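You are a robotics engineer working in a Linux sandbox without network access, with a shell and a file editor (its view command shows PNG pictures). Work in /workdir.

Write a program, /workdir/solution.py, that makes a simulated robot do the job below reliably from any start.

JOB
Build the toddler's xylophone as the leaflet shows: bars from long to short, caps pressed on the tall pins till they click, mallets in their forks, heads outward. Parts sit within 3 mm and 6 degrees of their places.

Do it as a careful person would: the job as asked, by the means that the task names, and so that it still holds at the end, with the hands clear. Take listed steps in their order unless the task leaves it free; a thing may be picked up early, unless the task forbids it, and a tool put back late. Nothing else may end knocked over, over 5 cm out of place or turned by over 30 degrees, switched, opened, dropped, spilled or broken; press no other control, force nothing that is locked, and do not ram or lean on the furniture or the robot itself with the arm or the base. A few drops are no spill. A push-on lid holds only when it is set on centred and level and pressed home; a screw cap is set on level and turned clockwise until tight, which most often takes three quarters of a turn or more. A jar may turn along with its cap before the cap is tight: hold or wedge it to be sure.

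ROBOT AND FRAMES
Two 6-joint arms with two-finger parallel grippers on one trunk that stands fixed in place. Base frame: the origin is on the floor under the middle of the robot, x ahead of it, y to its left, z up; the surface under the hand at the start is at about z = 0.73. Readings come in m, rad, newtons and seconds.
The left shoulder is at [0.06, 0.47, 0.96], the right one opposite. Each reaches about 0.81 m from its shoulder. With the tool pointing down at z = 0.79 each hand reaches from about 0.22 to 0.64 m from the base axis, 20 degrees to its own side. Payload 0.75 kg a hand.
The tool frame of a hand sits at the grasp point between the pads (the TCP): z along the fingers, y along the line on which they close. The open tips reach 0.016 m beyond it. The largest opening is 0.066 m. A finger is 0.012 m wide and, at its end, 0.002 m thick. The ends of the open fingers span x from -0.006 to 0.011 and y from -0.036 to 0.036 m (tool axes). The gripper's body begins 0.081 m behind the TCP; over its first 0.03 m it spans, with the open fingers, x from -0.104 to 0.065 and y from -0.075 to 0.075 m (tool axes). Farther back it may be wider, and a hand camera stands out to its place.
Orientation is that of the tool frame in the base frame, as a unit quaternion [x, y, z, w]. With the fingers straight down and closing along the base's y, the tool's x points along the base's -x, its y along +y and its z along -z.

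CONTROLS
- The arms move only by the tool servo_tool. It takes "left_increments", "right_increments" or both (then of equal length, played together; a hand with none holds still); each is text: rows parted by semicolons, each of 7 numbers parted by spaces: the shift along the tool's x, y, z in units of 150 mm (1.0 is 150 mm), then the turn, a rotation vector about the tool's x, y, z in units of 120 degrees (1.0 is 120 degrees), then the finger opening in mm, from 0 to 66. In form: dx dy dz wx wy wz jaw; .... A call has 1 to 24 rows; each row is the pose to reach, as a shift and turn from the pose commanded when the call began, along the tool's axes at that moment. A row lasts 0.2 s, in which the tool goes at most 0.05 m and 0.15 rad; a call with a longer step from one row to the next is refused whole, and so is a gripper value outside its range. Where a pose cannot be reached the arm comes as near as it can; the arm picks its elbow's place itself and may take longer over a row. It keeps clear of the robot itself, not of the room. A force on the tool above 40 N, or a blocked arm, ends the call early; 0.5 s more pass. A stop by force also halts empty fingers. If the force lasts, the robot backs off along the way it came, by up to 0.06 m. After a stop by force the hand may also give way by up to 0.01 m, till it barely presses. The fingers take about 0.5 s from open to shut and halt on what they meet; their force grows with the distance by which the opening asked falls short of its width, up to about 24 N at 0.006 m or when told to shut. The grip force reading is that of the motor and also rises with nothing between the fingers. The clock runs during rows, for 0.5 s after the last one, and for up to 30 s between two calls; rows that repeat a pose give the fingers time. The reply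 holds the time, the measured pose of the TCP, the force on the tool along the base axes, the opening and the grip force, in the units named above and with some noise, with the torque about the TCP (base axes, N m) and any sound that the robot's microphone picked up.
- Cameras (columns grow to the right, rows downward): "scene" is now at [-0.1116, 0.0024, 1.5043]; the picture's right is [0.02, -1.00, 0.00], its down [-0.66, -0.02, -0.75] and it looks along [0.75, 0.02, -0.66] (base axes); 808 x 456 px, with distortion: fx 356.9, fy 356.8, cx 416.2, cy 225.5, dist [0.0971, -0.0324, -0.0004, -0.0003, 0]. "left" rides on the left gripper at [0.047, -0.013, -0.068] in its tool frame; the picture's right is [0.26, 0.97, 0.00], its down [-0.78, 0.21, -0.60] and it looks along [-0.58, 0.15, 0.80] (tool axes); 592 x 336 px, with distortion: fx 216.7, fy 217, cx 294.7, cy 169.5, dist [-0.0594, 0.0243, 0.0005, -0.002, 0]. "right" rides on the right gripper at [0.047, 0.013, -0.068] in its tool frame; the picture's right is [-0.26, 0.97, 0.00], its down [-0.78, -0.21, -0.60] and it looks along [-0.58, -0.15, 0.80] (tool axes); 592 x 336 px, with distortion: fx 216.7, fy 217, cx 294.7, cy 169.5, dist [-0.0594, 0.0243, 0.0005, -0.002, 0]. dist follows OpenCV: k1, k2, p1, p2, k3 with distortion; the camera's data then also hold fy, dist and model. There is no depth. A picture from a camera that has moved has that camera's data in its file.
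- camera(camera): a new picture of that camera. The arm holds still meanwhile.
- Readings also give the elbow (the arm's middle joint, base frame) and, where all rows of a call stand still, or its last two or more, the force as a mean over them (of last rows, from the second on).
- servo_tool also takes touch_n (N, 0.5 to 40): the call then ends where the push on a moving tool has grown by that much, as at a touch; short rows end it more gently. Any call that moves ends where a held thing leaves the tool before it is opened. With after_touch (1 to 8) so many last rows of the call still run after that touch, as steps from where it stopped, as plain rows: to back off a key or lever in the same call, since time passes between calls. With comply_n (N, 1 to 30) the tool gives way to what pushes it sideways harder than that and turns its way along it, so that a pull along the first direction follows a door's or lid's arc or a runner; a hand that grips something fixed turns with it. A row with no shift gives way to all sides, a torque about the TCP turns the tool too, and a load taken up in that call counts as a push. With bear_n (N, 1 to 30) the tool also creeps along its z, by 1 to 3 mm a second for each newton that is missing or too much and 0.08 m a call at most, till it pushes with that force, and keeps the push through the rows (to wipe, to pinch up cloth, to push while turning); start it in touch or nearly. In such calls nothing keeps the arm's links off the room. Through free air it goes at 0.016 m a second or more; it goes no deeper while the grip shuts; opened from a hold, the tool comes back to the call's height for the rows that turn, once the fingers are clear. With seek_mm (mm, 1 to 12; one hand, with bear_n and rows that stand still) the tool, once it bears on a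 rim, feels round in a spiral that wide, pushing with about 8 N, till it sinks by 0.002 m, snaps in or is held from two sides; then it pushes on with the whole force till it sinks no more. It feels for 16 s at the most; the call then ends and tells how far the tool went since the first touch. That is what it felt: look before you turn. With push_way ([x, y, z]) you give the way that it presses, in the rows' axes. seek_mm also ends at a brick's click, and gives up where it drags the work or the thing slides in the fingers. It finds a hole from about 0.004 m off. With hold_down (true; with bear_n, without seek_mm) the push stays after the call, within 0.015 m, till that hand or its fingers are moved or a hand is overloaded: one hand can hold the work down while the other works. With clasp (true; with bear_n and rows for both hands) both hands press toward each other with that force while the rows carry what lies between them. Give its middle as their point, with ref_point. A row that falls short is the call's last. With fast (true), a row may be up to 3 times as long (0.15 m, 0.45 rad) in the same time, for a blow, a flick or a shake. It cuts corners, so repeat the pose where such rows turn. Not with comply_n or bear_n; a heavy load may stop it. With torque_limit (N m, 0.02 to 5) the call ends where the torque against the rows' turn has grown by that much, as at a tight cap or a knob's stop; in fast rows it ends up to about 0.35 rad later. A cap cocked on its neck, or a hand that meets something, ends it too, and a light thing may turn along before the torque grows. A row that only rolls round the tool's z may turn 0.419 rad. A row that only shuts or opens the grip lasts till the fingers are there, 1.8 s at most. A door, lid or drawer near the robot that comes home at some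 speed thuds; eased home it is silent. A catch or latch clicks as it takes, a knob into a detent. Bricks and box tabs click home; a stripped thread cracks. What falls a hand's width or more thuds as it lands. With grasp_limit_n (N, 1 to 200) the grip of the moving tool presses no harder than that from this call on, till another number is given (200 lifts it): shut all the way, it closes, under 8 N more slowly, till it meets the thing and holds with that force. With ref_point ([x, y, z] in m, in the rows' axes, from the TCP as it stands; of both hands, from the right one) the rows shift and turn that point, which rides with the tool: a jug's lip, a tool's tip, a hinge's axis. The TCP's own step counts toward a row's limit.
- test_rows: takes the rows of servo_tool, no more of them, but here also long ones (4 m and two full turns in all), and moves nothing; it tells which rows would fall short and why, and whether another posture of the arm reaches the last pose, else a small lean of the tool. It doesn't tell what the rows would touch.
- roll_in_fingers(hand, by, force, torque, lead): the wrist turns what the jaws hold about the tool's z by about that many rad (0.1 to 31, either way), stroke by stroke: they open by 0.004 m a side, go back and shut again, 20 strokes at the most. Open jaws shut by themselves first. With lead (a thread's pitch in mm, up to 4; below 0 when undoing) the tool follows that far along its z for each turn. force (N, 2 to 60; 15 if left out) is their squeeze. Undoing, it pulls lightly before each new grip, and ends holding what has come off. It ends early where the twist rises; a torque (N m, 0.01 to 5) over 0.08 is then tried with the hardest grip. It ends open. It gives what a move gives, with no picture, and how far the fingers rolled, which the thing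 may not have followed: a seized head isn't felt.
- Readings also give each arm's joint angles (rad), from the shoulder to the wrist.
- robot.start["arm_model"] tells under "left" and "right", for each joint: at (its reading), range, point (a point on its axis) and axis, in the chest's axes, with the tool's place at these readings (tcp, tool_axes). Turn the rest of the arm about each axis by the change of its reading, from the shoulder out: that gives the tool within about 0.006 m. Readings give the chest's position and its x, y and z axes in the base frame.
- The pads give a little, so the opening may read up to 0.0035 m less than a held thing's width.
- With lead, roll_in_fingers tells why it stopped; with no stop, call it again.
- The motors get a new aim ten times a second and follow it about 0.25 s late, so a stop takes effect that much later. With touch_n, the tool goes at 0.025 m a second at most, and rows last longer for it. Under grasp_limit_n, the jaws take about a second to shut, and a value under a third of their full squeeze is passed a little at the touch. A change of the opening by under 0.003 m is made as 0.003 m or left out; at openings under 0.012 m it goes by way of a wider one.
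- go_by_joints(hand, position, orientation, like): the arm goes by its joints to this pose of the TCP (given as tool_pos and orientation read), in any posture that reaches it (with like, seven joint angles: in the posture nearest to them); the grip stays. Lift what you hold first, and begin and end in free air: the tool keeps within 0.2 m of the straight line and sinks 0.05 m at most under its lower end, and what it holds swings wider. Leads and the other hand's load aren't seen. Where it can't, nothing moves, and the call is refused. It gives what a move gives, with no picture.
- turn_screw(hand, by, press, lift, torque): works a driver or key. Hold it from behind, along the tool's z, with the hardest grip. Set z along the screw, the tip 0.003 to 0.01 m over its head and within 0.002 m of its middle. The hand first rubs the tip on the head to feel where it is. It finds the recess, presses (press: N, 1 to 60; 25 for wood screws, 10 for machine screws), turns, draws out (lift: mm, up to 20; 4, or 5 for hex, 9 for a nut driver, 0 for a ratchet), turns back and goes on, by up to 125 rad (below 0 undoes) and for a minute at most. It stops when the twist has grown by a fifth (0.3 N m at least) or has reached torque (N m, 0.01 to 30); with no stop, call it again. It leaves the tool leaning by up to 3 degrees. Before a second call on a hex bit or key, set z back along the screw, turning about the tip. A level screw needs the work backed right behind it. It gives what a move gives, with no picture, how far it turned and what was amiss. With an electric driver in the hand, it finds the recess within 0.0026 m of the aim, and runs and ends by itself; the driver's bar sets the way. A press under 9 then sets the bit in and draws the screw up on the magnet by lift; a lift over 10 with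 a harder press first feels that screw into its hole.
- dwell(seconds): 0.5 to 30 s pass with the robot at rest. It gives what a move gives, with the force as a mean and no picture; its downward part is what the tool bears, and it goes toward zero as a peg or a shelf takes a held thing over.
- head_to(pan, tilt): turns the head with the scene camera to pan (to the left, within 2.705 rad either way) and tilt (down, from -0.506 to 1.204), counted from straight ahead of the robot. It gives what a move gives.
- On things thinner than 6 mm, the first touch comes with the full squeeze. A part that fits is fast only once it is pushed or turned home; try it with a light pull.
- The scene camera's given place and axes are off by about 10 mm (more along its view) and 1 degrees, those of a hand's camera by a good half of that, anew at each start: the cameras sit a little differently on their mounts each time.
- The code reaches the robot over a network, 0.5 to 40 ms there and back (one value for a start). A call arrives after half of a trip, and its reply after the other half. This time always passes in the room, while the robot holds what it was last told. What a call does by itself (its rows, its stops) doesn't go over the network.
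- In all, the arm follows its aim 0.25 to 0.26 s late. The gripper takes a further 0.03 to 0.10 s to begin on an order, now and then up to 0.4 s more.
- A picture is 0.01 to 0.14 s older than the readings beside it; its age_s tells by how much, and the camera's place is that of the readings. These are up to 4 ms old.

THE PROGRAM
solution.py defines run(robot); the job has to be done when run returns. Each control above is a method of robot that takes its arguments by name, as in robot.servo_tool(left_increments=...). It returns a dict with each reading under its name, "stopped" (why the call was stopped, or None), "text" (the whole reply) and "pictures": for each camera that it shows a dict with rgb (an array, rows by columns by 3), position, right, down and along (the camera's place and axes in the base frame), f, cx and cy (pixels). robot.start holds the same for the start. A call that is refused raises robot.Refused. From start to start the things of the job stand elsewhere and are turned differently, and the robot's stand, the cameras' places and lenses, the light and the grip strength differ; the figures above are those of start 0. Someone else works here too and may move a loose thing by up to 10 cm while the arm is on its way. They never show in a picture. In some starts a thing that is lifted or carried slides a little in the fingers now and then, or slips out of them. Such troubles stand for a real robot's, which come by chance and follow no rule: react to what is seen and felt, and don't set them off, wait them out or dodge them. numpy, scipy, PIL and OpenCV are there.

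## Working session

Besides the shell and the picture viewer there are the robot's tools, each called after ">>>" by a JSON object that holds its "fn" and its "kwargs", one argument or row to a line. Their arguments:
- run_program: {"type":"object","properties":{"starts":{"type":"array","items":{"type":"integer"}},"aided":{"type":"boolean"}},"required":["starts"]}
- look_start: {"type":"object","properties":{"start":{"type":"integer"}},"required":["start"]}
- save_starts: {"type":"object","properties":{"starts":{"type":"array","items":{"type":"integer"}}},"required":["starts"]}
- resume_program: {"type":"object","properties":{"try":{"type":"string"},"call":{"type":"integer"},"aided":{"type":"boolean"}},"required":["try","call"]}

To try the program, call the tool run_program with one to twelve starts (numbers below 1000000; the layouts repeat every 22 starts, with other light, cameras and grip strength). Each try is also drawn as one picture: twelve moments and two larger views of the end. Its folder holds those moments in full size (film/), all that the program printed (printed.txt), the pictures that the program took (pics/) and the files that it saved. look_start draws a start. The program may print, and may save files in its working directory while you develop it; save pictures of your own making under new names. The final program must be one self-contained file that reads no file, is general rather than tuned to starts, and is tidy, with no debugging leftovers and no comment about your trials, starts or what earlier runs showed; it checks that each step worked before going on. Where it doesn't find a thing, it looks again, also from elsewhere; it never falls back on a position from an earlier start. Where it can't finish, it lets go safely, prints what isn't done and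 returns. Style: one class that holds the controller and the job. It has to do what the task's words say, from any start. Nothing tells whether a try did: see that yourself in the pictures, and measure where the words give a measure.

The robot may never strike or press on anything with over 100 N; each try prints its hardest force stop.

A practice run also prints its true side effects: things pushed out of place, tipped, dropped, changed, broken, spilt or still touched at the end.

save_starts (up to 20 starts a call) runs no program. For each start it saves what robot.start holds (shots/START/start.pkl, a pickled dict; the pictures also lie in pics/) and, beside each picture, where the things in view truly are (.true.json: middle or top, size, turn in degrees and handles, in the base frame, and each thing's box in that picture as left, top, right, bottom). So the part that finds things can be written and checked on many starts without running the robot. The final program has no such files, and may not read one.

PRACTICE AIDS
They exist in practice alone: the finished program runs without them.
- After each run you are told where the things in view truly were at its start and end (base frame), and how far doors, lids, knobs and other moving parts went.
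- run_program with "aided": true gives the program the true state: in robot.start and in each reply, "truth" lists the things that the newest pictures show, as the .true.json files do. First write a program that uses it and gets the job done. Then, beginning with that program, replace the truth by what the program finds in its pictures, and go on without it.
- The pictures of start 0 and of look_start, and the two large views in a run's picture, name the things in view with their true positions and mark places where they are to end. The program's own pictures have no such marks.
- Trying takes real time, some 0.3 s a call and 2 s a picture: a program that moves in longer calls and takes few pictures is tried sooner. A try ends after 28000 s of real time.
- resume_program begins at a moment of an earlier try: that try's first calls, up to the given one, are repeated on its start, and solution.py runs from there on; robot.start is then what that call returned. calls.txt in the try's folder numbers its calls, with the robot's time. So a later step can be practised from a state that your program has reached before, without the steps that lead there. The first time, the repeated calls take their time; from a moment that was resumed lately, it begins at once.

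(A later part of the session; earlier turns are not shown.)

```bash
cd /workdir; cat src/d_control.py src/e_survey.py
```

```text
# ---------------------------------------------------------------- the controller and the job

# Where the left hand goes to look: azimuth and tilt in degrees, then x, y and z. The right one mirrors it.
FRAME_LOOKOUTS = ((0, 36, 0.50, 0.08, 0.20), (0, 36, 0.53, 0.07, 0.12), (-5, 50, 0.45, 0.10, 0.14), (-15, 15, 0.50, 0.14, 0.15))
PARKING = (5, 30, 0.36, 0.35, 0.26)
SIDE_LOOKOUTS = ((0, 36, 0.57, 0.30, 0.21), (-15, 45, 0.64, 0.38, 0.19), (30, 36, 0.52, 0.48, 0.22), PARKING)
PATIENCE = 3        # setbacks with a part in the hand before it is put down and taken anew
AWKWARD = 8         # the cost of a route above which a part is better pushed elsewhere first


class Setback(Exception):
    """A step didn't work out; the job looks at things afresh and goes on."""


class XylophoneBuilder:
    # What is estimated: for each arm its joint offsets, its base's place and its camera's mount,
    # and then the frame's x, y and heading.
    ARM_STATE = {"left": slice(0, 15), "right": slice(15, 30)}
    FRAME_STATE = slice(30, 33)
    ARM_DOUBT = np.r_[np.array([2, 2, 2, 3.5, 3.5, 3.5]) * DEG, np.array([2, 2, 6]) * MM, [0.5 * MM] * 3, [0.3 * DEG] * 3]
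    FRAME_DOUBT = np.array([0.03, 0.03, 5 * DEG])

    def __init__(self, robot):
        self.robot = robot
        self.reading = robot.start
        self.command = {hand: self.joints(hand) for hand in HANDS}
        self.jaw = {hand: 66 * MM for hand in HANDS}
        # How far each joint's command leads it when the joint has turned back and when it has turned forth.
        self.trails = {hand: np.array([[-6, -33, -22, -7, -5, -7], [6, -7, -4, 7, 4, 7]]) * 0.001 for hand in HANDS}
        self.correction = {hand: np.eye(4) for hand in HANDS}
        self.anchored = {hand: False for hand in HANDS}
        self.held = {hand: None for hand in HANDS}
        self.mount = dict(MOUNT)
        self.balance = {hand: np.ones(3) for hand in HANDS}
        self.state = np.r_[np.zeros(30), 0.5, 0, 0]
        self.doubt = np.diag(np.r_[self.ARM_DOUBT, self.ARM_DOUBT, self.FRAME_DOUBT] ** 2)
        self.mat = box(shift(0.55, 0, TABLE), [0.2, 0.5, -TABLE])
        self.furniture = [TRUNK_PLATE, leaflet_box(self.mat)]
        self.last_seen = None
        self.mishaps = []       # the tool's poses at the setbacks and pushes for the present place
        self.places = new_places()
        self.parts = [new_part(place.kind, place.index if place.kind == "bar" else None) for place in self.places]

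    # ------------------------------------------------------------ where things are

    def joints(self, hand):
        """The joint angles as the motors read them, made finer by the reading of the tool's pose."""
        q = np.delete(self.reading[hand + "_joint angles"], 2) * joint_signs(hand) + JOINT_ZERO
        read = pose(Rotation.from_quat(self.reading[hand + "_orientation"]).as_matrix(), self.reading[hand + "_tool_pos"])
        misses = to_twist(inv(read) @ forward(hand, q + 1e-6 * np.eye(7, 6, -1))) * np.repeat([12, 1], 3)
        slopes = (misses[1:] - misses[0]).T / 1e-6
        return q - np.linalg.solve(slopes.T @ slopes + np.eye(6), slopes.T @ misses[0])

    def tool_at(self, hand, q, state=None):
        """Where the tool truly is when the motors read q."""
        arm = (self.state if state is None else state)[self.ARM_STATE[hand]]
        return shift(*(arm[6:9] - MAT_HEIGHT * EZ)) @ forward(hand, q + arm[:6])

    def joints_for(self, hand, T, near=0.0):
        """What the motors read when the tool is at T, with the wrist rolled to within half a turn of `near`."""
        arm = self.state[self.ARM_STATE[hand]]
        q = inverse(hand, shift(*(MAT_HEIGHT * EZ - arm[6:9])) @ T)
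        out_of_reach = q[..., 2] <= 0
        q = q - arm[:6]
        q[..., 2] = np.where(out_of_reach, np.minimum(q[..., 2], 0), q[..., 2])
        q[..., 5] = near + (q[..., 5] - near + np.pi) % (2 * np.pi) - np.pi
        return q

    def tool(self, hand):
        return self.correction[hand] @ self.tool_at(hand, self.joints(hand))

    def camera_mount(self, hand, state=None):
        return from_twist((self.state if state is None else state)[self.ARM_STATE[hand]][9:]) @ self.mount[hand]

    def frame(self, state=None):
        x, y, yaw = (self.state if state is None else state)[self.FRAME_STATE]
        return flat(x, y, 0, yaw)

    def where(self, part):
        return part.T if part.seat is None else self.frame() @ part.seat

    def floor(self, spot):
        """The height of what a loose thing lies on there."""
        x, y, _ = apply(inv(self.frame()), np.r_[spot[:2], 0])
        if PLATE_NEAR < x < PLATE_FAR and abs(y) < PLATE_HALF_WIDTH:
            return PLATE_TOP
        return 0.0 if (abs(apply(inv(self.mat.T), np.r_[spot[:2], 0])) < self.mat.half)[:2].all() else TABLE

    def floor_boxes(self):
        return [box(shift(0.5, 0, TABLE - 0.05), [1, 1, 0.05]), self.mat]

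    def part_boxes(self, but=None):
        known = [part for part in self.parts if part is not but and self.where(part) is not None]
        return [b for part in known for b in moved(self.where(part), part.boxes)]

    def obstacles(self, but=None):
        return self.furniture + moved(self.frame(), frame_boxes()) + self.part_boxes(but)

    def surroundings(self, part, sunk=1.5 * MM):
        """What a hand that holds the part must keep clear of. The fingers may touch the table."""
        return self.obstacles(part) + moved(shift(z=-sunk), self.floor_boxes())

    # ------------------------------------------------------------ moving

    def call(self, control, **arguments):
        try:
            reply = getattr(self.robot, control)(**arguments)
        except self.robot.Refused as refusal:
            raise Setback(f"{control} was refused: {refusal}") from None
        if "left_tool_pos" in reply:
            self.reading = reply
        self.listen(str(reply.get("heard", "")))
        return reply

    def listen(self, sounds):
        """A cap snaps as it goes home, and pops if it comes off again. It is the one that a hand is at."""
        if "snap" in sounds or "pop" in sounds:
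            tips = apply(inv(self.frame()), [apply(self.tool(hand), PAD) for hand in HANDS])
            gaps = [length(tips - place.seat[:3, 3]).min() if place.kind == "cap" else np.inf for place in self.places]
            if min(gaps) < 0.05:
                self.places[np.argmin(gaps)].clicked = sounds.rfind("snap") > sounds.rfind("pop")

    def move(self, hand, rows):
        """Plays joint commands, one to a row."""
        rows = np.vstack([self.command[hand], np.clip(rows, JOINT_LOW - JOINT_SPARE, JOINT_HIGH + JOINT_SPARE)])
        rows = np.vstack([np.linspace(a, b, 2 + int(stride(forward(hand, np.array([a, b])))[0] / 2.4))[1:] for a, b in zip(rows, rows[1:])])
        for first in range(0, len(rows), 24):
            poses = forward(hand, np.vstack([self.command[hand], rows[first:first + 24]]))
            steps = to_twist(inv(poses[0]) @ poses[1:]) / np.repeat([0.15, 120 * DEG], 3)
            text = "; ".join(" ".join(f"{v:.6f}" for v in step) + f" {self.jaw[hand] / MM:.1f}" for step in steps)
            reply = self.call("servo_tool", **{hand + "_increments": text}, fast=bool(stride(poses).max() > 0.98))
            self.command[hand] = rows[first:first + 24][-1].copy()
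            if reply["stopped"] or "out of reach" in reply["text"]:
                self.command[hand], self.anchored[hand] = self.joints(hand), False
                raise Setback(f"a move was cut short: {reply['stopped'] or 'out of reach'}")

    def set_jaw(self, hand, opening):
        self.jaw[hand] = opening
        self.move(hand, [self.command[hand]])

    def anchor(self, hand):
        """Gives the arm an absolute command, so that the increments that follow count from a known pose."""
        q = self.command[hand]
        T = forward(hand, q)
        like = (q - JOINT_ZERO) * joint_signs(hand)
        with suppress(Setback):
            self.call("go_by_joints", hand=hand, position=T[:3, 3].tolist(),
                      orientation=Rotation.from_matrix(T[:3, :3]).as_quat().tolist(), like=np.insert(like, 2, 0).tolist())
            self.anchored[hand] = True

    def follow(self, hand, waypoints, pace):
        """Runs through joint readings, leading each joint by its trail. Pace 1 is 0.2 m a second."""
        corners = np.vstack([self.joints(hand), waypoints])
        at = np.linspace(0, len(corners) - 1, 40 * len(corners))
        path = np.stack([np.interp(at, np.arange(len(corners)), column) for column in corners.T], -1)
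        effort = np.maximum(stride(forward(hand, path)) / 0.85, abs(np.diff(path, axis=0)).max(1) / 0.2) / pace
        done = np.r_[0, np.cumsum(effort + 1e-9)]
        ramp = np.ones(1)
        while ramp.sum() < done[-1] or (pace > 1 and len(ramp) < 3):
            count = np.arange(len(ramp) + 1) + 1
            ramp = np.minimum(1, np.minimum(count, count[::-1]) / (1 + pace))
        marks = np.r_[0, np.cumsum(ramp)] / ramp.sum() * done[-1]
        path = np.stack([np.interp(marks, done, column) for column in path.T], -1)
        back, forth = self.trails[hand][:, None] * sagging(path)
        lead, rows = np.clip(self.command[hand] - path[0], back[0], forth[0]), []
        for k in range(1, len(path)):
            way = (path[k] - path[k - 1]) * len(path)
            lead = np.where(way > 0.0005, forth[k], np.where(way < -0.0005, back[k], lead))
            if k == 1 and abs(path[0] + lead - self.command[hand])[:3].max() > 0.004:
                rows.append(path[0] + lead)
            rows.append(path[k] + lead)
        self.move(hand, rows + rows[-1:])

    def travel(self, hand, goal):
        """Takes the hand through free air to a pose, by the lowest way that keeps clear of everything."""
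        if not self.anchored[hand]:
            self.anchor(hand)
        self.correction[hand] = np.eye(4)
        start, end = self.joints(hand), np.clip(self.joints_for(hand, goal), JOINT_LOW, JOINT_HIGH)
        part, boxes = self.held[hand], self.floor_boxes() + self.obstacles()
        pieces = np.concatenate([finger_pieces(max(self.jaw[hand], self.reading[hand + "_grip_width"])), body_pieces(hand)])
        if part:
            pieces = np.concatenate([pieces, corners_of(moved(part.in_hand, part.boxes))])
        ends = clearances(pieces, self.tool_at(hand, np.array([start, end])), boxes)
        ways = []
        for height in (0, 0.03, 0.06, 0.1, 0.15, 0.21):
            corners = np.array([start, raised(hand, start, height), raised(hand, end, height), end])
            path = np.vstack([np.linspace(a, b, n) for a, b, n in zip(corners, corners[1:], (4, 30, 4))])
            poses = self.tool_at(hand, path)
            wanted = np.minimum(0.025, np.min([gap - 2 * MM + 0.1 * length(poses[:, :3, 3] - T[:3, 3])
                                               for gap, T in zip(ends, poses[[0, -1]])], 0))
            ways.append(((clearances(pieces, poses, boxes) - wanted).min(), corners))
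            if ways[-1][0] >= 0:
                break
        self.follow(hand, max(ways, key=lambda way: way[0])[1][1:], 1.3 if part else 2.0)

    def park(self, hand):
        if length(self.tool(hand)[:3, 3] - lookout(hand, PARKING)[:3, 3]) > 0.05:
            self.travel(hand, lookout(hand, PARKING))

    def rise(self, hand, height):
        """Moves the tool straight up."""
        start = self.joints(hand)
        poses = pose(np.eye(3), np.outer([0.25, 0.5, 0.75, 1], height * EZ)) @ self.tool_at(hand, start)
        self.follow(hand, self.joints_for(hand, poses, start[5]), 0.3)

    def land(self, hand, goal, points=(PAD,), tolerance=np.inf):
        """Settles the tool at a pose nearby, till these points of it are sideways within the tolerance.

        The joints stick, so small corrections are lost. Each attempt therefore swings them all back
        and ends with the same move from above, which also leaves them ready to go on downward.
        """
        goal_read = inv(self.correction[hand]) @ goal
        wanted, above = self.joints_for(hand, np.array([goal_read, shift(z=0.04) @ goal_read]), self.joints(hand)[5])
        swing = np.copysign(np.maximum(abs(above - wanted), [0.022, 0.055, 0.035, 0.028, 0.028, 0.028]), above - wanted)
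        way, scale = (np.int8(swing < 0), np.arange(6)), sagging(wanted)
        for attempt in range(6):
            aim = wanted + self.trails[hand][way] * scale
            self.move(hand, aim + np.outer([0.7, 1, 1, 0.7, 0.45, 0.25, 0.1, 0, 0], swing))
            lead = np.clip((self.command[hand] - self.joints(hand)) / scale, -0.06, 0.03)
            self.trails[hand][way] += (0.4 if attempt else 0.7) * (lead - self.trails[hand][way])
            miss = apply(self.tool(hand), points) - apply(goal, points)
            if length(miss[:, :2]).max() < tolerance * (1 + 0.15 * attempt) and abs(miss[:, 2]).max() < 3 * MM + tolerance:
                break

    def slide(self, hand, way, step=1.5 * MM):
        """Moves the command along a straight way."""
        start = self.joints(hand)
        spots = np.linspace(np.zeros(3), way, 2 + int(length(way) / step))
        path = self.joints_for(hand, pose(np.eye(3), spots) @ self.tool_at(hand, start), start[5])
        self.move(hand, self.command[hand] + path[1:] - path[0])

    def lower_to(self, hand, height, point=PAD, step=1.5 * MM):
        """Lowers a point of the tool to a height, or a little way against what stops it. Returns how far it is short."""
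        short = apply(self.tool(hand), point)[2] - height
        for attempt in range(3):
            if short < 0.8 * MM:
                break
            self.slide(hand, -EZ * (min(short, 3 * MM) if attempt else short), step)
            short = apply(self.tool(hand), point)[2] - height
        return short

    def press(self, hand, place, forces):
        """Presses straight down with these forces in turn, till the cap of the place clicks.

        The joints are soft, so each is commanded ahead by as much as its share of the force bends it.
        """
        heights = apply(forward(hand, self.joints(hand) + 1e-6 * np.eye(7, 6, -1)), [PAD])[:, 0, 2]
        give = (heights[0] - heights[1:]) / 1e-6 / JOINT_STIFFNESS
        lead, height = self.command[hand] - self.joints(hand), apply(self.tool(hand), PAD)[2]

        def bear(force):
            self.move(hand, np.linspace(self.command[hand], self.joints(hand) + lead + force * give, 4)[[1, 2, 3, 3]])

        self.doubt[self.FRAME_STATE, self.FRAME_STATE] += np.diag([1.5 * MM, 1.5 * MM, 0.3 * DEG]) ** 2
        for force in forces:
            bear(force)
            felt, sunk = self.reading[hand + "_contact_force"][2], height - apply(self.tool(hand), PAD)[2]
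            self.note("press", force, self.reading[hand + "_contact_force"], sunk * 1000)
            if place.clicked or felt > 33 or sunk > 9 * MM:
                break
        bear(0)

    # ------------------------------------------------------------ looking

    def look(self, hand):
< truncated 46 characters >and)["pictures"][hand]
        view = make_view(picture, self.tool(hand) @ self.camera_mount(hand), self.balance[hand])
        view.hand, view.q, view.jaw = hand, self.joints(hand), self.reading[hand + "_grip_width"]
        self.cover_fingers(view)
        return view

    def look_from(self, hand, T):
        self.travel(hand, T)
        return self.look(hand)

    def cover_fingers(self, view):
        view.free[:] = 1
        for piece in finger_pieces(view.jaw):
            hide(view, apply(inv(self.camera_mount(view.hand)), piece))

    def find_mount(self, views):
        """Measures where a camera sits on its hand from the outline of the open fingers."""
        hand = views[0].hand
        views = [SimpleNamespace(**{**vars(view), "T": MOUNT[hand], "free": np.ones_like(view.free)}) for view in views]
        steps = np.arange(-16.5, 17, 1.5) * MM
        outline = partial(finger_outline, views[0].jaw)
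        start = best_placements(views, outline, pose(np.eye(3), grid(steps, steps, steps)), blur=2)[0]
        fit = fit_outline(views, outline, np.eye(4), spread(5, 0.35), (5, 4, 3, 2, 1.5, 1.5), start)
        self.mount[hand] = inv(fit.T) @ MOUNT[hand]

    def sight_frame(self, view, search=False, least=0.6):
        """Fits the frame in a view and refines the estimates by it. Tells whether the frame was found."""
        hand, arm, held = view.hand, self.ARM_STATE[view.hand], self.held[view.hand]
        for corners in corners_of(moved(inv(self.camera_mount(hand)) @ held.in_hand, held.boxes)) if held else ():
            hide(view, corners)

        def camera(state):
            return self.tool_at(hand, view.q, state) @ self.camera_mount(hand, state)

        view.T, frame = camera(self.state), self.frame()
        slopes = np.array([to_twist(inv(frame) @ view.T @ inv(camera(state)) @ self.frame(state))
                           for state in self.state + 1e-6 * np.eye(33)]).T / 1e-6
        play = slopes[:, arm][:, 9:] @ spread(0.6, 0.2) @ slopes[:, arm][:, 9:].T
        loosened = self.doubt + np.diag(np.r_[np.zeros(30), self.FRAME_DOUBT * (1 if search else 0.1)] ** 2)
        seated = [part for part in self.parts if part.seat is not None]
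        outline = partial(frame_outline, [place.part for place in self.places if place.done])
        riding = frame_boxes()[1:] + [b for part in seated for b in moved(part.seat, part.boxes)]
        lying = [b for part in self.parts if part.T is not None for b in moved(part.T, part.boxes)]

        def fitted(start, doubt, reaches):
            return fit_outline([view], outline, frame, slopes @ doubt @ slopes.T + play, reaches, start,
                               lying + moved(start, riding))

        fits = [fitted(frame, loosened, (4, 3, 2, 1.5))]
        if fits[0].share < 0.85:
            fits.append(fitted(fitted(frame, loosened, (10, 8, 6)).T, loosened, (4, 3, 2, 1.5)))
        if search and max(fit.share for fit in fits) < 0.8:
            steps = np.arange(-0.14, 0.141, 0.004)
            moves = grid(steps, steps, np.arange(-15, 16, 3) * DEG)
            for start in best_placements([view], outline, frame @ pose(about(EZ, moves[:, 2]), moves * [1, 1, 0]), 6):
                fits.append(fitted(fitted(start, loosened, (8, 6, 5)).T, loosened, (4, 3, 2, 1.5)))
        fit = max(fits, key=lambda fit: fit.count * fit.share ** 2)
        if fit.share < least or fit.count < (100 if search else 28):
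            return False
        surprise = to_twist(inv(frame) @ fit.T)
        if surprise @ np.linalg.solve(slopes @ self.doubt @ slopes.T + play + fit.covariance, surprise) > 40:
            self.doubt = loosened
        fit, covariance = fitted(fit.T, self.doubt, (1.5,)), slopes @ self.doubt @ slopes.T + play
        gain = self.doubt @ slopes.T @ inv(covariance)
        self.state = self.state + gain @ to_twist(inv(frame) @ fit.T)
        self.doubt = self.doubt - gain @ (covariance - fit.covariance) @ gain.T
        view.T = self.frame() @ inv(fit.T) @ view.T
        self.correction[hand] = view.T @ inv(camera(self.state))
        self.note("frame", view, fit)
        return True

    def note(self, *what):
        pass

    # ------------------------------------------------------------ surveying

    def calibrate(self):
        """Measures the cameras' mounts and colours, the arms' offsets and the frame. Returns the views taken."""
        views = []
        self.park("right")
        for hand in HANDS:
            own = [self.look_from(hand, lookout(hand, spot)) for spot in FRAME_LOOKOUTS + SIDE_LOOKOUTS]
            self.find_mount(own[:3])
            views += own
        first_doubt = self.doubt.copy()
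        for hand in HANDS:
            own, sighted = [view for view in views if view.hand == hand], []
            for view in own:
                self.cover_fingers(view)
                if self.sight_frame(view, search=not sighted, least=0.75):
                    sighted.append(view)
            if not sighted:
                raise Setback(f"the {hand} camera doesn't find the frame")
            plate = apply(self.frame(), grid(np.arange(-50, -25, 5) * MM, np.arange(-170, 171, 10) * MM, [PLATE_TOP]))
            colours = [colour_at(view, plate) for view in sighted]
            gain = np.float32(WOOD / np.median([colour for colour in colours if colour is not None], 0))
            self.balance[hand] = self.balance[hand] * gain
            for view in own:
                view.image *= gain
        self.doubt = first_doubt
        for view in views + views[:2]:
            self.sight_frame(view, least=0.7)
        return views

    def find_frame(self, hand):
        """Looks for the frame from above, and from elsewhere if need be. Returns the view that shows it."""
        self.make_room(hand)
        for spot in FRAME_LOOKOUTS[:1] + ((0, 20, 0.42, 0.05, 0.22), (-20, 40, 0.55, 0.2, 0.22)):
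            view = self.look_from(hand, lookout(hand, spot))
            if self.sight_frame(view, search=True, least=0.65):
                return view
        raise Setback("the frame can't be found")

    def map_mat(self, spots, colours):
        dark = colours.any(-1) & (colours[..., 2] > 0.75 * colours[..., 0]) & (colours[..., 0] < 0.6 * WOOD[0])
        labels, _ = ndimage.label(ndimage.binary_closing(dark, iterations=8))
        largest = labels == np.argmax(np.bincount(labels.ravel())[1:]) + 1
        self.mat = box_round(spots[ndimage.binary_opening(dark & largest, np.ones((8, 8)))], TABLE, 0)
        self.mat.half[:2] += MAT_BORDER
        self.furniture = [TRUNK_PLATE, leaflet_box(self.mat)]

    def map_clutter(self, spots, colours):
        """Puts boxes round what else lies on the table beside the mat and before it."""
        on_mat, saturation = apply(inv(self.mat.T), spots), colouring(colours)[2]
        bare = colours.any(-1) & ((abs(on_mat[..., 1]) > self.mat.half[1]) | (on_mat[..., 0] < -self.mat.half[0]))
        for b in self.part_boxes():
            bare &= (abs(apply(inv(b.T), spots)) > b.half + 0.012)[..., :2].any(-1)
        odd = bare & (abs(saturation - np.median(saturation[bare])) > 0.17)
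        labels, count = ndimage.label(ndimage.binary_opening(ndimage.binary_closing(odd, iterations=2), np.ones((10, 10))))
        for label in range(1, count + 1):
            low = box_round(spots[labels == label], TABLE, 0.03)
            self.furniture += [low, box(low.T, np.maximum(low.half + [-0.02, -0.02, 0.04], 0.01))]

    def missing(self):
        return [part for part in self.parts if self.where(part) is None and part.in_hand is None]

    def blockers(self, but=None):
        return moved(self.frame(), frame_boxes()[1:]) + self.part_boxes(but)

    def ways_to_lie(self, part, T, eye):
        """The poses in which a loose part may rest that is seen about at T from the eye."""
        spot = T[:3, 3]
        inside = self.mat.half[:2] - abs(apply(inv(self.mat.T), spot)[:2])
        side = inside.argmin()
        outward = self.mat.T[:3, side] * np.sign(apply(inv(self.mat.T), spot)[side])
        level = flat(0, 0, 0, heading(T)) @ part.rests[0]
        lying = list(part.rests[[0, *range(1, 13, 2)]]) if part.kind == "cap" else [level]
        if part.kind == "mallet":
            lying.append(flat(0, 0, FORK_SEAT, heading(T)))
        ways = [shift(z=floor) @ way for way in lying for floor in {self.floor(spot + k * 12 * MM * outward) for k in (-1, 1)}]
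        extent = abs(outward @ level[:3, :3]) @ part.boxes[0].half
        if part.kind == "bar" and -extent < inside[side] < 8 * MM:
            over = max(-inside[side], 0)
            tipping = about(np.cross(EZ, outward), np.arcsin(-TABLE / (over + extent)))
            ways.append(pose(tipping, np.zeros(3)) @ shift(*over * outward) @ level)
        return [pose(way[:3, :3], eye + (spot - eye) * (way[2, 3] - eye[2]) / (spot[2] - eye[2])) for way in ways]

    def tumbled(self, view, part, T):
        """Poses for a part that is seen about at T, and may have fallen any way and onto anything."""
        eye, level = view.T[:3, 3], about(EZ, heading(T))
        along = 12 * MM if part.kind == "bar" else 3 * MM
        height, pitch, yaw, x, y = grid(np.arange(0, 66, 7) * MM, np.arange(-27, 28, 9) * DEG, (-4 * DEG, 0, 4 * DEG),
                                        np.linspace(-along, along, 7), np.arange(-4, 5, 2) * MM).T
        spots = eye + np.outer((height - eye[2]) / (T[2, 3] - eye[2]), T[:3, 3] - eye) + np.c_[x, y, 0 * x] @ level.T
        for way in part.tumbles:
            yield best_placements([view], part.outline, pose(level @ about(EZ, yaw) @ about(EY, pitch) @ way, spots), blur=1.3)[0]

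    def measure(self, view, part, guess, boxes, reaches=(3, 2, 1.5, 1.5), fallen=False):
        """Fits a loose part that is seen about at the guess. Returns None unless its shape and colour agree."""
        eye = view.T[:3, 3]

        def fitted(T, tilt=None):
            tilt = tilt or (0.3 if part.kind == "cap" or abs(T[2, 2]) > 0.9998 else 2.5)
            fit = fit_outline([view], part.outline, T, spread_in(T, (8, 8, 2.5), (tilt, tilt, 10)), reaches, boxes=boxes)
            fit.merit = fit.share - 0.008 * fit.strain
            return fit

        fit = first = fitted(guess)
        if first.share > 0.35 and (first.merit < 0.96 or part.kind == "bar"):
            fit = max([first] + [fitted(T) for T in self.ways_to_lie(part, first.T, eye)],
                      key=lambda fit: fit.merit + 0.02 * (fit is first))
        if fallen and fit.merit < 0.85:
            others = [fitted(T, 6) for T in self.tumbled(view, part, guess)]
            gaps = clearances(corners_of(part.boxes), np.array([other.T for other in others]), self.floor_boxes() + self.obstacles(part))
            others = [other for other, gap in zip(others, gaps) if abs(gap) < 5 * MM and other.merit > max(0.72, fit.merit + 0.1)]
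            fit = max(others, key=lambda fit: fit.merit * fit.count, default=fit)
        if fit.merit < 0.55 or fit.count < (18 if part.kind == "cap" else 30) or not looks_like(view, part, fit.T):
            return None
        if part.kind == "cap":
            other = fitted(fit.T @ UPSIDE_DOWN)
            if cap_upset(view, fit.T) or (hole_shown(view, fit.T) is None and other.merit > fit.merit + 0.02):
                fit = other
            nearest = min(self.ways_to_lie(part, fit.T, eye), key=lambda T: length((abs(T[2, 2]) - abs(fit.T[2, 2]), T[2, 3] - fit.T[2, 3])))
            if abs(nearest[2, 3] - fit.T[2, 3]) < 3.5 * MM:
                fit.T[:3, 3] = nearest[:3, 3]
        fit.quality = fit.merit ** 3 * fit.count / (0.3 + length(fit.T[:3, 3] - eye))
        return fit

    def find_parts(self, views, fallen=False):
        """Looks in the views for the parts that are missing."""
        leaflet = leaflet_box(self.mat)

        def vacant(T):
            x, y = T[:2, 3]
            in_bounds = 0.1 < x < 0.85 and abs(y) < 0.66 and (abs(apply(inv(leaflet.T), T[:3, 3])) > leaflet.half + [0, 0, 1]).any()
            return in_bounds and all(length(self.where(other)[:2, 3] - T[:2, 3]) > 0.014
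                                     for other in self.parts if self.where(other) is not None)

        for name in dict.fromkeys(part.name for part in self.missing()):
            wanted = [part for part in self.missing() if part.name == name]
            boxes = self.blockers()
            fits = [self.measure(view, wanted[0], T, boxes, fallen=fallen)
                    for view in views for T in guesses_for(view, wanted[0], self.floor) if vacant(T)]
            for fit in sorted(filter(None, fits), key=lambda fit: -fit.quality):
                if wanted and vacant(fit.T) and (fit.share > 0.72 or self.floor(fit.T[:3, 3]) < PLATE_TOP):
                    self.note("found", wanted[-1], fit)
                    wanted.pop().T = fit.T

    def overlook(self, spot, shifted, height=0.17):
        """A hand and a pose from which its camera sees a spot from above."""
        hand = "left" if spot[1] > 0 else "right"
        azimuth, tilt, back = grid(np.arange(-90, 91, 15) * DEG, np.arange(25, 56, 5) * DEG, (0.03, 0.07, 0.11)).T
        ways = leaning(azimuth, tilt)
        poses = pose(ways, np.r_[spot[:2], height] - back[:, None] * unit(ways[:, :, 2] * [1, 1, 0]))
        room = np.minimum(leeway(self.joints_for(hand, poses)), 0.1)
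        room -= clearances(body_pieces(hand), poses, self.furniture) < 0.02
        return hand, poses[np.argmax(room - 0.02 * abs(azimuth - shifted) - 0.05 * abs(tilt - 35 * DEG) - 0.2 * back)]

    def search(self, wanted, near=None):
        """Looks for missing parts, first round a spot and then all over, till `wanted` has something to give."""
        spots = [] if near is None else [near[:2] + step for step in ((0, 0), (-0.07, 0.06), (0.03, -0.08), (-0.09, -0.06), (0.04, 0.09))]
        for side in (1, -1):
            spots += list(grid((0.38, 0.62), side * np.array([0.08, 0.27, 0.46])) + np.random.uniform(-0.04, 0.04, 2))
        for spot in spots:
            if wanted():
                break
            hand, T = self.overlook(spot, np.random.uniform(-0.8, 0.8))
            self.make_room(hand)
            self.jaw[hand] = 66 * MM
            view = self.look_from(hand, T)
            self.sight_frame(view, least=0.7)
            self.find_parts([view], fallen=True)

    def survey(self):
        views = self.calibrate()
        xs, ys = np.arange(0.26, 0.86, 4 * MM), np.arange(-0.76, 0.76, 4 * MM)
        spots = grid(xs, ys, [0]).reshape(len(xs), len(ys), 3)
        colours = top_view(views, spots)
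        self.map_mat(spots, colours)
        self.find_parts(views)
        self.map_clutter(spots, colours)
        self.search(lambda: not self.missing())
        for part in self.parts:
            if part.kind == "mallet" and part.T is not None and part.T[2, 3] > FORK_SEAT - 4 * MM:
                for y in FORK_Y:
                    self.furniture += moved(flat(*part.T[:2, 3], 0, heading(part.T) + np.pi / 2), fork_boxes(0, HEAD_Y - y, 0))
```

```bash
cd /workdir; cat src/f_plan.py
```

```text
    # ------------------------------------------------------------ planning

    def pose_costs(self, hand, tools):
        """What these poses of the tool cost: more as joints come near their ends, and where things went wrong before."""
        tilt = np.arcsin(np.minimum(length(tools[:, :2, 2]), 1))
        costs = 2 * lack(leeway(self.joints_for(hand, tools)), 0.25) + 0.5 * (tools[:, 2, 0] < 0) + (tilt / DEG - 30) ** 2 / 2000
        for T in self.mishaps:
            apart = (length((tools - T)[:, :2, 3]) / 0.04) ** 2 + ((tools - T)[:, :3, :3] ** 2).sum((1, 2)) / 0.2
            costs += np.exp(-apart)
        return costs

    def hold_costs(self, hand, part, T, tools, boxes):
        """What these poses of the tool cost for holding the part at T: more as the hand comes near the boxes, if any."""
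        costs = self.pose_costs(hand, tools)
        if boxes:
            widths = width_in(part, inv(T) @ tools)
            for width in np.unique(widths):
                chosen = np.isfinite(costs) & (widths == width)
                costs[chosen] += 2 * lack(clearances(finger_pieces(width + JAW_SPARE), tools[chosen], boxes, 4 * MM) - MM, 3 * MM)
            chosen = np.isfinite(costs)
            costs[chosen] += 2 * lack(clearances(body_pieces(hand), tools[chosen], boxes, 15 * MM), 15 * MM)
        return costs

    def holds(self, hand, part, T, grips, final=False, boxes=None):
        """For each grip, the least cost of holding the part at T, and the tool's pose for it."""
        tools = (T[..., None, :, :] @ part.symmetries)[..., None, :, :] @ grips
        usable = (tools[..., 2, 2] < -0.5) & (abs(tools[..., 2, 1]) < {"bar": 0.45, "cap": 0.15, "mallet": 1}[part.kind])
        if final and part.kind != "mallet":
            usable &= tools[..., 2, 0] > 0.25
        costs = np.full(usable.shape, np.inf)
        if usable.any():
            costs[usable] = self.hold_costs(hand, part, T, tools[usable], boxes)
        best = costs.argmin(-2)[..., None, :]
        return np.take_along_axis(costs, best, -2)[..., 0, :], np.take_along_axis(tools, best[..., None, None], -4)[..., 0, :, :, :]

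    def takes(self, hand, part, T):
        """For each grip, the least cost of taking the part that lies at T, and the tool's pose for it.

        A bar that lies across at the end of the arm's reach is taken askew: the closing fingers turn it.
        """
        boxes = self.surroundings(part)
        costs, tools = self.holds(hand, part, T, part.grips, boxes=boxes)
        if part.kind == "bar" and T[2, 2] > 0.9 and (costs + part.costs).min() > 2:
            for symmetry, skew in product(part.symmetries, np.arange(-42, 43, 6) * DEG):
                turned = askew(T @ symmetry @ part.grips, skew)
                more = self.hold_costs(hand, part, T, turned, boxes) + 1.5 + (skew / (15 * DEG)) ** 2
                chosen = np.isfinite(more)
                ends = shift(z=3 * MM) @ turned[chosen] @ inv(part.grips[chosen])
                more[chosen] += 3 * (clearances(corners_of(part.boxes), ends, boxes + [self.mat], MM) < 0)
                tools, costs = np.where((more < costs)[:, None, None], turned, tools), np.minimum(more, costs)
        return costs + part.costs, tools

    def resting_poses(self, part):
        """Where and how the part can be put down for a while: level, and well clear of other things."""
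        spots = grid((0.28, 0.31, 0.34, 0.42, 0.5), (0, 0.06, -0.06, 0.12, -0.12, 0.26, -0.26, 0.34, -0.34))
        poses = np.concatenate([shift(*spot, self.floor(spot)) @ part.rests for spot in spots])
        pieces = corners_of(part.boxes)
        poses = poses[clearances(pieces, poses, self.obstacles(part), 0.03) > 0.025]
        on_mat = abs(apply(inv(self.mat.T) @ poses, pieces.reshape(-1, 3))[..., :2]) - self.mat.half[:2]
        return poses[(on_mat < -0.012).all((1, 2)) | (on_mat > 0.015).all(1).any(1)]

    def route(self, part, place, starts, reluctance=0):
        """The cheapest way to the place from these holds, straight or by a rest on the table.

        The starts give grips and their costs for each hand; the reluctance adds to the cost of going straight.
        The result has the hand, the grip's number, the part's pose at the end of this leg, and whether
        that is its place. It is None if there is no way.
        """
        boxes, goal = self.surroundings(part), self.frame() @ place.seat
        at_first = boxes if part.in_hand is None else self.surroundings(part, 8 * MM)

        def leg(T, final, boxes):
            for hand, (grips, costs) in starts.items():
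                which = np.flatnonzero(np.isfinite(costs))
                if len(which):
                    more, tools = self.holds(hand, part, T, grips[which], final, boxes)
                    yield hand, which, costs[which] + more, tools @ inv(grips[which])

        def cheapest(T, final, extra):
            for hand, which, costs, poses in leg(T, final, at_first):
                best = costs.argmin()
                yield SimpleNamespace(cost=costs[best] + extra, hand=hand, grip=which[best], T=poses[best], final=final)

        def onward(T, boxes):
            options = [(self.holds(hand, part, T, part.grips[np.isfinite(costs)], boxes=boxes)[0] + costs[np.isfinite(costs)]).min(-1)
                       for hand, costs in ends.items() if np.isfinite(costs).any()]
            return 1 + np.min(options + [np.full(T.shape[:-2], 20)], 0)

        least = min(costs.min() for _, costs in starts.values())
        routes = list(cheapest(goal, True, reluctance))
        if routes and min(route.cost for route in routes) > least + 2:
            ends = {hand: self.holds(hand, part, goal, part.grips, True, boxes)[0] + part.costs for hand in HANDS}
            rests = self.resting_poses(part)
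            rough = np.min([costs.min(-1) for _, _, costs, _ in leg(rests, False, None)], 0) + onward(rests, None)
            for k in np.argsort(rough)[:40]:
                if rough[k] > min(route.cost for route in routes) - 0.7:
                    break
                routes += cheapest(rests[k], False, onward(rests[k], boxes))
        return min((route for route in routes if np.isfinite(route.cost)), key=lambda route: route.cost, default=None)

    def any_rest(self, hand):
        """A pose in which the held part meets a free spot of the table, however it sits in the fingers."""
        part, boxes = self.held[hand], self.obstacles()
        spots = np.unique(self.resting_poses(part)[:, :2, 3].round(2), axis=0)
        ways = pose(leaning(*grid(np.arange(-90, 91, 30) * DEG, np.arange(0, 51, 10) * DEG).T), np.zeros(3))
        own = corners_of(moved(part.in_hand, part.boxes))
        pieces = np.concatenate([own, finger_pieces(part.width)])
        ways[:, :3, 3] = -np.c_[(ways @ part.in_hand)[:, :2, 3], apply(ways, pieces.reshape(-1, 3))[..., 2].min(1)]
        tools = np.array([shift(*spot, self.floor(spot)) @ way for spot in spots for way in ways]).reshape(-1, 4, 4)
        costs = (self.pose_costs(hand, tools) + 100 * apply(tools, own.reshape(-1, 3))[..., 2].max(1)
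                 + 2 * lack(clearances(np.concatenate([pieces, body_pieces(hand)]), tools, boxes), 0.04))
        if not np.isfinite(costs).any():
            raise Setback("there is no free spot on the table")
        return tools[costs.argmin()] @ part.in_hand

    def pushes(self, part):
        """The ways to move a loose part with the shut fingertips: the spot that they touch, their way, and their run-ups.

        They can push at its sides or, without a run-up, drag a bar by one of its holes, which doesn't turn it.
        """
        corners = corners_of(moved(part.T, part.boxes))[-1]
        body = box_round(corners, 0, 2 * corners[:, 2].max() - 16 * MM)
        for axis, side, far in product((0, 1), (1, -1), (0.02, 0.035, 0.05)):
            inward, across = -side * body.T[:3, axis], body.half[1 - axis] * body.T[:3, 1 - axis]
            for share in (0, 0.45, -0.45, 0.85, -0.85) if length(across) > 0.02 else (0,):
                yield body.T[:3, 3] - body.half[axis] * inward + share * across, far * inward, (0.01, 0.016, 0.026)
        if part.kind == "bar" and part.T[2, 2] > 0.98:
            for hole, azimuth, far in product(apply(part.T, -part.marks), np.arange(0, 360, 30) * DEG, (0.03, 0.06, 0.11, 0.2)):
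                yield hole, far * about(EZ, heading(self.mat.T) + azimuth)[:, 0], (0,)

    def push_costs(self, hand, tools, way, boxes):
        """What these first poses of the tool cost for a push along the way."""
        fingers, costs = finger_pieces(0), np.zeros(len(tools))
        for share in (0, 1, 0.5):
            chosen = np.isfinite(costs)
            if chosen.any():
                there = shift(*share * way) @ tools[chosen]
                costs[chosen] += (self.pose_costs(hand, there) / 2 + lack(clearances(fingers, there, boxes, 4 * MM), 3 * MM)
                                  + lack(clearances(body_pieces(hand), there, boxes, 15 * MM), 15 * MM))
        return costs

    def prospect(self, part, T):
        """The cost of taking a part if it lay at T. Where that is high, what counts is how much nearer it has come."""
        now, then = (min(length((there[:3, 3] - shoulder)[:2]) for shoulder in SHOULDER.values()) for there in (part.T, T))
        return min([self.takes(hand, part, T)[0].min() for hand in HANDS] + [max(4, AWKWARD + 100 * (then - now))])

    def best_push(self, part):
        """The push after which a part is best taken: cost, hand, the tool's first pose, its way and the part's last pose."""
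        boxes, own, options = self.surroundings(part, 3 * MM), moved(part.T, part.boxes), []
        ways = leaning(*grid(np.arange(-90, 91, 15) * DEG, np.arange(5, 56, 10) * DEG).T)
        bottom = np.sort(corners_of(own)[0, :, 2])[3]
        for spot, way, run_ups in self.pushes(part):
            path = pushed(part.T, spot, way, 0.8 * part.boxes[-1].half[0] if any(run_ups) else np.inf)
            levels = [bottom] * (len(path) - 1) + [min(self.floor(path[-1][:3, 3]), bottom)]
            path = np.array([flat(*T[:2, 3], level, heading(T)) for T, level in zip(path, levels)]) @ part.rests[0]
            end = path[-1]
            on_table = 0.22 < end[0, 3] < 0.8 and abs(end[1, 3]) < 0.62
            if not on_table or clearances(corners_of(part.boxes), path[3:], boxes).min() < -3 * MM:
                continue
            found = []
            for hand, run_up in product(HANDS, run_ups):
                start, whole = spot - run_up * unit(way), way + run_up * unit(way)
                tools = pose(ways, np.r_[start[:2], max(self.floor(start), start[2])]) @ shift(*-TIP)
                costs = self.push_costs(hand, tools, whole, boxes) + 4 * length(whole)
                if run_up:
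                    costs += 2 * lack(clearances(finger_pieces(0), tools, own) - 2 * MM, 3 * MM)
                found.append((costs.min(), hand, tools[costs.argmin()], whole, end))
            cost, *push = min(found, key=lambda option: option[0])
            if np.isfinite(cost):
                options.append((cost + self.prospect(part, end), *push))
        return min(options, key=lambda option: option[0], default=None)
```

```bash
cd /workdir; cat src/g_job.py
```

```text
    # ------------------------------------------------------------ taking and putting

    def make_room(self, hand):
        self.park(HANDS[1 - HANDS.index(hand)])

    def check_on(self, hand, part, slack):
        """Measures a part afresh that should be in the hand's sight. It may have been moved or be gone."""
        view, before = self.look(hand), self.where(part)
        moves = grid(np.linspace(-slack, slack, 15), np.linspace(-slack, slack, 15), (-3 * MM, 0, 3 * MM), (0, -3 * DEG, 3 * DEG))
        around = pose(about(EZ, moves[:, 3]) @ before[:3, :3], before[:3, 3] + moves[:, :3])
        guess = best_placements([view], part.outline, around, blur=2)[0]
        guess[2, 3] = before[2, 3]
        fit = self.measure(view, part, guess, self.blockers(part), (6, 4, 3, 2, 1.5, 1.5))
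        self.note("check", view, part, fit, before)
        part.seat, part.T = None, fit and fit.T
        if not fit:
            self.last_seen = before[:3, 3]
            self.find_parts([view])
        change = fit and to_twist(inv(before) @ fit.T)
        if not fit or length(change[:3]) > slack + 4 * MM or length(change[3:]) > 12 * DEG:
            raise Setback(f"the {part.name} isn't as it was")

    def study(self, part):
        """Measures a loose part from right above it."""
        hand, T = self.overlook(part.T[:3, 3], np.random.uniform(-0.8, 0.8), 0.1)
        self.make_room(hand)
        self.jaw[hand] = 66 * MM
        self.travel(hand, T)
        self.check_on(hand, part, 15 * MM)

    def way_from(self, part, place):
        """The route of a loose part, with the grip in which it is taken."""
        lowest = sorted(corners_of(moved(part.T, part.boxes))[0], key=lambda corner: corner[2])[:4]
        part.T = shift(z=max(0, min(self.floor(corner) - corner[2] for corner in lowest))) @ part.T
        takes = {hand: self.takes(hand, part, part.T) for hand in HANDS}
        route = self.route(part, place, {hand: (part.grips, takes[hand][0]) for hand in HANDS})
        return route, route and inv(part.T) @ takes[route.hand][1][route.grip]

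    def shove(self, part, hand, tool, way, end):
        """Pushes a loose part with the shut fingertips, from that pose of the tool along the way."""
        grip = inv(part.T) @ tool
        self.note("shove", part, hand, tool, way, end)
        self.make_room(hand)
        self.jaw[hand] = 0
        self.travel(hand, shift(z=0.035) @ tool @ shift(z=-0.02))
        self.check_on(hand, part, 12 * MM)
        start = pose(tool[:3, :3], apply(part.T @ grip, TIP)) @ shift(*-TIP)
        hover = corners_of(moved(part.T, part.boxes))[..., 2].max() - apply(start, TIP)[2] + 8 * MM
        self.travel(hand, shift(z=hover + 8 * MM) @ start)
        self.land(hand, shift(z=hover) @ start, (TIP,), 1.5 * MM)
        part.T, part.shoves, self.last_seen = None, part.shoves + 1, end[:3, 3]
        self.mishaps.append(start)
        self.lower_to(hand, apply(start, TIP)[2] - 4 * MM, TIP)
        self.slide(hand, way + 6 * MM * unit(way), 4 * MM)
        self.rise(hand, 0.035)

    def pick(self, part, place):
        """Grips a loose part in a way that suits the place it is bound for. One that lies awkwardly is pushed first."""
        route, grip = self.way_from(part, place)
        if not route or route.cost > AWKWARD:
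            self.study(part)
            route, grip = self.way_from(part, place)
        if not route or route.cost > AWKWARD + 3 * part.shoves:
            push = self.best_push(part)
            if push and (not route or push[0] < route.cost):
                return self.shove(part, *push[1:])
        if not route:
            raise Setback(f"no hand can take the {part.name} there")
        T, hand, squared = part.T, route.hand, part.grips[route.grip]
        self.note("route", part, route, T @ grip)
        self.make_room(hand)
        self.jaw[hand] = min(width_in(part, grip) + JAW_SPARE, 66 * MM)
        self.travel(hand, shift(z=0.035) @ T @ grip @ shift(z=-0.03))
        self.check_on(hand, part, 12 * MM)
        hover = corners_of(moved(part.T, part.boxes))[..., 2].max() - apply(part.T @ grip, PAD)[2] + 10 * MM
        self.travel(hand, shift(z=hover + 8 * MM) @ part.T @ grip)
        for _ in range(3):
            self.land(hand, shift(z=hover) @ part.T @ grip, tolerance=1.2 * MM)
            self.check_on(hand, part, 4 * MM)
            if length((apply(self.tool(hand), PAD) - apply(part.T @ grip, PAD))[:2]) < 1.8 * MM:
                break
        short = self.lower_to(hand, apply(part.T @ grip, PAD)[2], step=2.5 * MM)
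        if short > 3.5 * MM:
            raise Setback(f"the fingers don't get down round the {part.name}")
        self.set_jaw(hand, 0)
        off = (apply(inv(part.T @ grip) @ self.tool(hand), PAD) - PAD) * [1, 0, 1]
        self.held[hand], part.in_hand, part.T = part, shift(*-off) @ inv(squared), None
        part.width, part.widest, part.failures = width_in(part, squared), width_in(part, grip), 0
        self.note("gripped", hand, part, short, off)
        self.check_grip(hand)
        self.rise(hand, 0.03)

    def check_grip(self, hand):
        """Makes sure by the opening that the part is between the fingers."""
        part = self.held[hand]
        if not part.width - 5 * MM < self.reading[hand + "_grip_width"] < part.widest + 3 * MM:
            self.last_seen = apply(self.tool(hand), PAD)
            self.let_go(hand)
            raise Setback(f"the {part.name} isn't in the grip")

    def let_go(self, hand):
        """Opens the fingers and lifts the hand off. Returns where the part was."""
        part = self.held[hand]
        T, self.held[hand], part.in_hand = self.tool(hand) @ part.in_hand, None, None
        self.set_jaw(hand, max(part.width, self.reading[hand + "_grip_width"]) + JAW_SPARE)
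        self.rise(hand, 0.035)
        return T

    def inspect(self, hand, over_frame=True):
        """Measures how the part sits in the fingers, and where the hand is over the frame."""
        self.check_grip(hand)
        part, view = self.held[hand], self.look(hand)
        own = SimpleNamespace(**{**vars(view), "T": self.camera_mount(hand)})

        def fitted(start, reaches=(2, 1.5, 1.5, 1.5)):
            pitch = 1.5 if part.kind == "mallet" else 4
            return fit_outline([own], part.outline, start, spread_in(start, (3, 1.5, 3), (1.5, pitch, 1.5)), reaches)

        def agreement(fit):
            return fit.count * fit.share

        fit = fitted(part.in_hand)
        if fit.share < 0.85:
            fit = max(fit, fitted(part.in_hand, (5, 4, 3, 2, 1.5, 1.5)), key=agreement)
        if fit.share < 0.85:
            slips = grid(np.arange(-14, 15, 2) * MM, [0], np.arange(-14, 15, 2) * MM, np.arange(-30, 31, 3) * DEG)
            around = pose(about(EY, slips[:, 3]), PAD + slips[:, :3]) @ shift(*-PAD) @ part.in_hand
            slipped = fitted(best_placements([own], part.outline, around, blur=1.5)[0], (3, 2, 1.5, 1.5))
            if slipped.share > max(0.65, fit.share + 0.1):
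                fit = max(fit, slipped, key=agreement)
        self.note("held", own, part, fit)
        if fit.share < 0.5 or fit.count < 15:
            if over_frame:
                raise Setback(f"the {part.name} can't be made out in the fingers")
            return
        before, part.in_hand = part.in_hand, fit.T
        if part.kind == "cap" and cap_upset(own, fit.T):
            part.in_hand = fitted(fit.T @ UPSIDE_DOWN, (3, 2, 1.5, 1.5)).T
        if length(to_twist(inv(before) @ part.in_hand)[3:]) > 10 * DEG:
            raise Setback(f"the {part.name} has shifted in the fingers")
        self.doubt[self.FRAME_STATE, self.FRAME_STATE] += np.diag([0.3 * MM, 0.3 * MM, 0.05 * DEG]) ** 2
        if over_frame and not self.sight_frame(view):
            self.find_frame(hand)
            raise Setback("the frame isn't where it was")

    def misfit(self, hand, seat):
        """How far the held part's marks are from where the seat has them, and by what angle it leans."""
        part = self.held[hand]
        T, goal = self.tool(hand) @ part.in_hand, self.frame() @ seat
        axis = 0 if part.kind == "mallet" else 2
        return apply(T, part.marks) - apply(goal, part.marks), np.arccos(min(1, T[:3, axis] @ goal[:3, axis]))

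    def line_up(self, hand, seat, hover, tolerance):
        """Brings the held part to that height right above its seat."""
        part = self.held[hand]

        def goal():
            return shift(z=hover) @ self.frame() @ seat @ inv(part.in_hand)

        self.travel(hand, shift(z=0.014) @ goal())
        self.inspect(hand)
        for attempt in range(5):
            if leeway(self.joints_for(hand, goal())) < -0.03:
                raise Setback(f"the {part.name} doesn't reach its place in this grip")
            self.land(hand, goal(), apply(part.in_hand, part.marks), 0.7 * tolerance)
            self.inspect(hand)
            miss, lean = self.misfit(hand, seat)
            self.note("lined", miss, lean)
            if length(miss[:, :2]).max() < tolerance * (1 + 0.15 * attempt) and lean < 4 * DEG:
                return
        raise Setback(f"the {part.name} can't be lined up")

    def put_aside(self, hand, T):
        """Sets the held part down on the table."""
        part = self.held[hand]
        self.travel(hand, shift(z=0.025) @ T @ inv(part.in_hand))
        if part.failures < PATIENCE:
            self.inspect(hand, over_frame=False)
        self.land(hand, shift(z=8 * MM) @ T @ inv(part.in_hand))
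        if self.lower_to(hand, T[2, 3] - MM, part.in_hand[:3, 3]) > 12 * MM:
            raise Setback(f"the {part.name} doesn't get down to the table")
        there = self.let_go(hand)
        part.T = pose(T[:3, :3], np.r_[there[:2, 3], T[2, 3]])

    def put_bar(self, hand, place, seat):
        part = self.held[hand]
        self.line_up(hand, seat, TALL_PIN - RAIL_TOP + 4 * MM, 0.7 * MM)
        middle = part.in_hand[:3, 3]
        self.lower_to(hand, seat[2, 3] + 11 * MM, middle)
        self.inspect(hand)
        miss, lean = self.misfit(hand, seat)
        self.note("lined", miss, lean)
        if length(miss[:, :2]).max() > 2.2 * MM or miss[:, 2].max() > SHORT_PIN - RAIL_TOP - 1.5 * MM:
            raise Setback(f"the {part.name} doesn't go over its pins")
        self.lower_to(hand, seat[2, 3], part.in_hand[:3, 3], 2.5 * MM)

    def put_cap(self, hand, place, seat):
        part, on_tip = self.held[hand], TALL_PIN + CAP_HEIGHT / 2
        for _ in range(4):
            self.line_up(hand, seat, on_tip + 2 * MM - CAP_SEAT, 0.6 * MM)
            middle = part.in_hand[:3, 3]
            self.slide(hand, EZ * (on_tip - 5.5 * MM - apply(self.tool(hand), middle)[2]))
            self.note("entered", (apply(self.tool(hand), middle) - (self.frame() @ seat)[:3, 3]) * 1000)
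            if apply(self.tool(hand), middle)[2] < on_tip - 2.5 * MM:
                self.lower_to(hand, CAP_SEAT + 2 * MM, middle)
                return self.press(hand, place, (12, 18, 24, 30))
        raise Setback("the cap doesn't find its pin")

    def put_mallet(self, hand, place, seat):
        """The forks don't guide a mallet along its handle, so it is set in anew if it has drifted that way."""
        aim = seat
        for attempt in range(3):
            if attempt:
                self.rise(hand, 0.025)
            self.line_up(hand, aim, 18 * MM, 1.0 * MM)
            self.lower_to(hand, seat[2, 3], self.held[hand].in_hand[:3, 3])
            self.inspect(hand)
            miss, lean = self.misfit(hand, seat)
            self.note("lined", miss, lean)
            drift = miss.mean(0) @ self.frame()[:3, 1]
            if abs(drift) < (1 + 0.3 * attempt) * MM:
                break
            aim = shift(y=-0.7 * drift) @ aim

    def deliver(self, hand, place):
        """Takes the held part to its place or, if this grip won't do for that, to a rest on the table."""
        part = self.held[hand]
        route = self.route(part, place, {hand: (inv(part.in_hand)[None], np.zeros(1))}, 50 * (part.failures >= PATIENCE))
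        if route:
            self.note("route", part, route, route.T @ inv(part.in_hand))
        if not route or (route.final and part.failures > PATIENCE):
            return self.put_aside(hand, self.any_rest(hand))
        if not route.final:
            return self.put_aside(hand, route.T)
        seat = inv(self.frame()) @ route.T
        {"bar": self.put_bar, "cap": self.put_cap, "mallet": self.put_mallet}[part.kind](hand, place, seat)
        part.seat, place.part = seat, part
        self.let_go(hand)
        view = self.look(hand)
        self.sight_frame(view)
        self.verify(view, place)

    def press_home(self, place):
        """Presses a cap that sits on its pin with the shut fingertips."""
        part, best = place.part, {}
        for hand in HANDS:
            costs, tools = self.holds(hand, part, self.where(part), part.grips, True, self.surroundings(part))
            best[hand] = costs.min(), tools[costs.argmin()][:3, :3]
        hand = min(HANDS, key=lambda hand: best[hand][0])

        def over(height):
            return pose(best[hand][1], self.where(part)[:3, 3] + (CAP_HEIGHT / 2 + height) * EZ) @ shift(*-TIP)

        self.make_room(hand)
        self.jaw[hand] = 0
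        self.travel(hand, over(0.025))
        for tolerance in (np.inf, 0.8 * MM):
            if not self.sight_frame(self.look(hand)):
                self.find_frame(hand)
                raise Setback("the frame isn't where it was")
            self.land(hand, over(8 * MM), (TIP,), tolerance)
        self.lower_to(hand, apply(over(MM), TIP)[2], TIP)
        self.press(hand, place, (18, 26, 32, 37))
        self.rise(hand, 0.035)

    def verify(self, view, place):
        """Looks if a part sits in its place. Returns its pose as the view shows it, or None."""
        part, T = place.part, self.where(place.part)
        fit = fit_outline([view], part.outline, T, spread_in(T, (2, 2, 1), (0.7, 0.7, 2)), (5, 3, 2, 1.5, 1.5), boxes=self.blockers(part))
        marks = apply(inv(self.frame()) @ fit.T, part.marks)
        misses = min((abs(ends - apply(place.seat, part.marks)) for ends in (marks, marks[::-1])), key=np.max)
        self.note("verify", view, part, fit, misses)
        seated = fit.share > 0.6 and length(misses[:, :2]).max() < 2.5 * MM and misses[:, 2].max() < 3.5 * MM
        place.done = place.clicked if part.kind == "cap" else seated
        if seated and part.kind == "bar" and length(view.T[:3, 3] - T[:3, 3]) < 0.16:
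            part.seat = inv(self.frame()) @ flat(*fit.T[:2, 3], BAR_SEAT, heading(fit.T))
        return fit.T if fit.share > 0.6 else None
```

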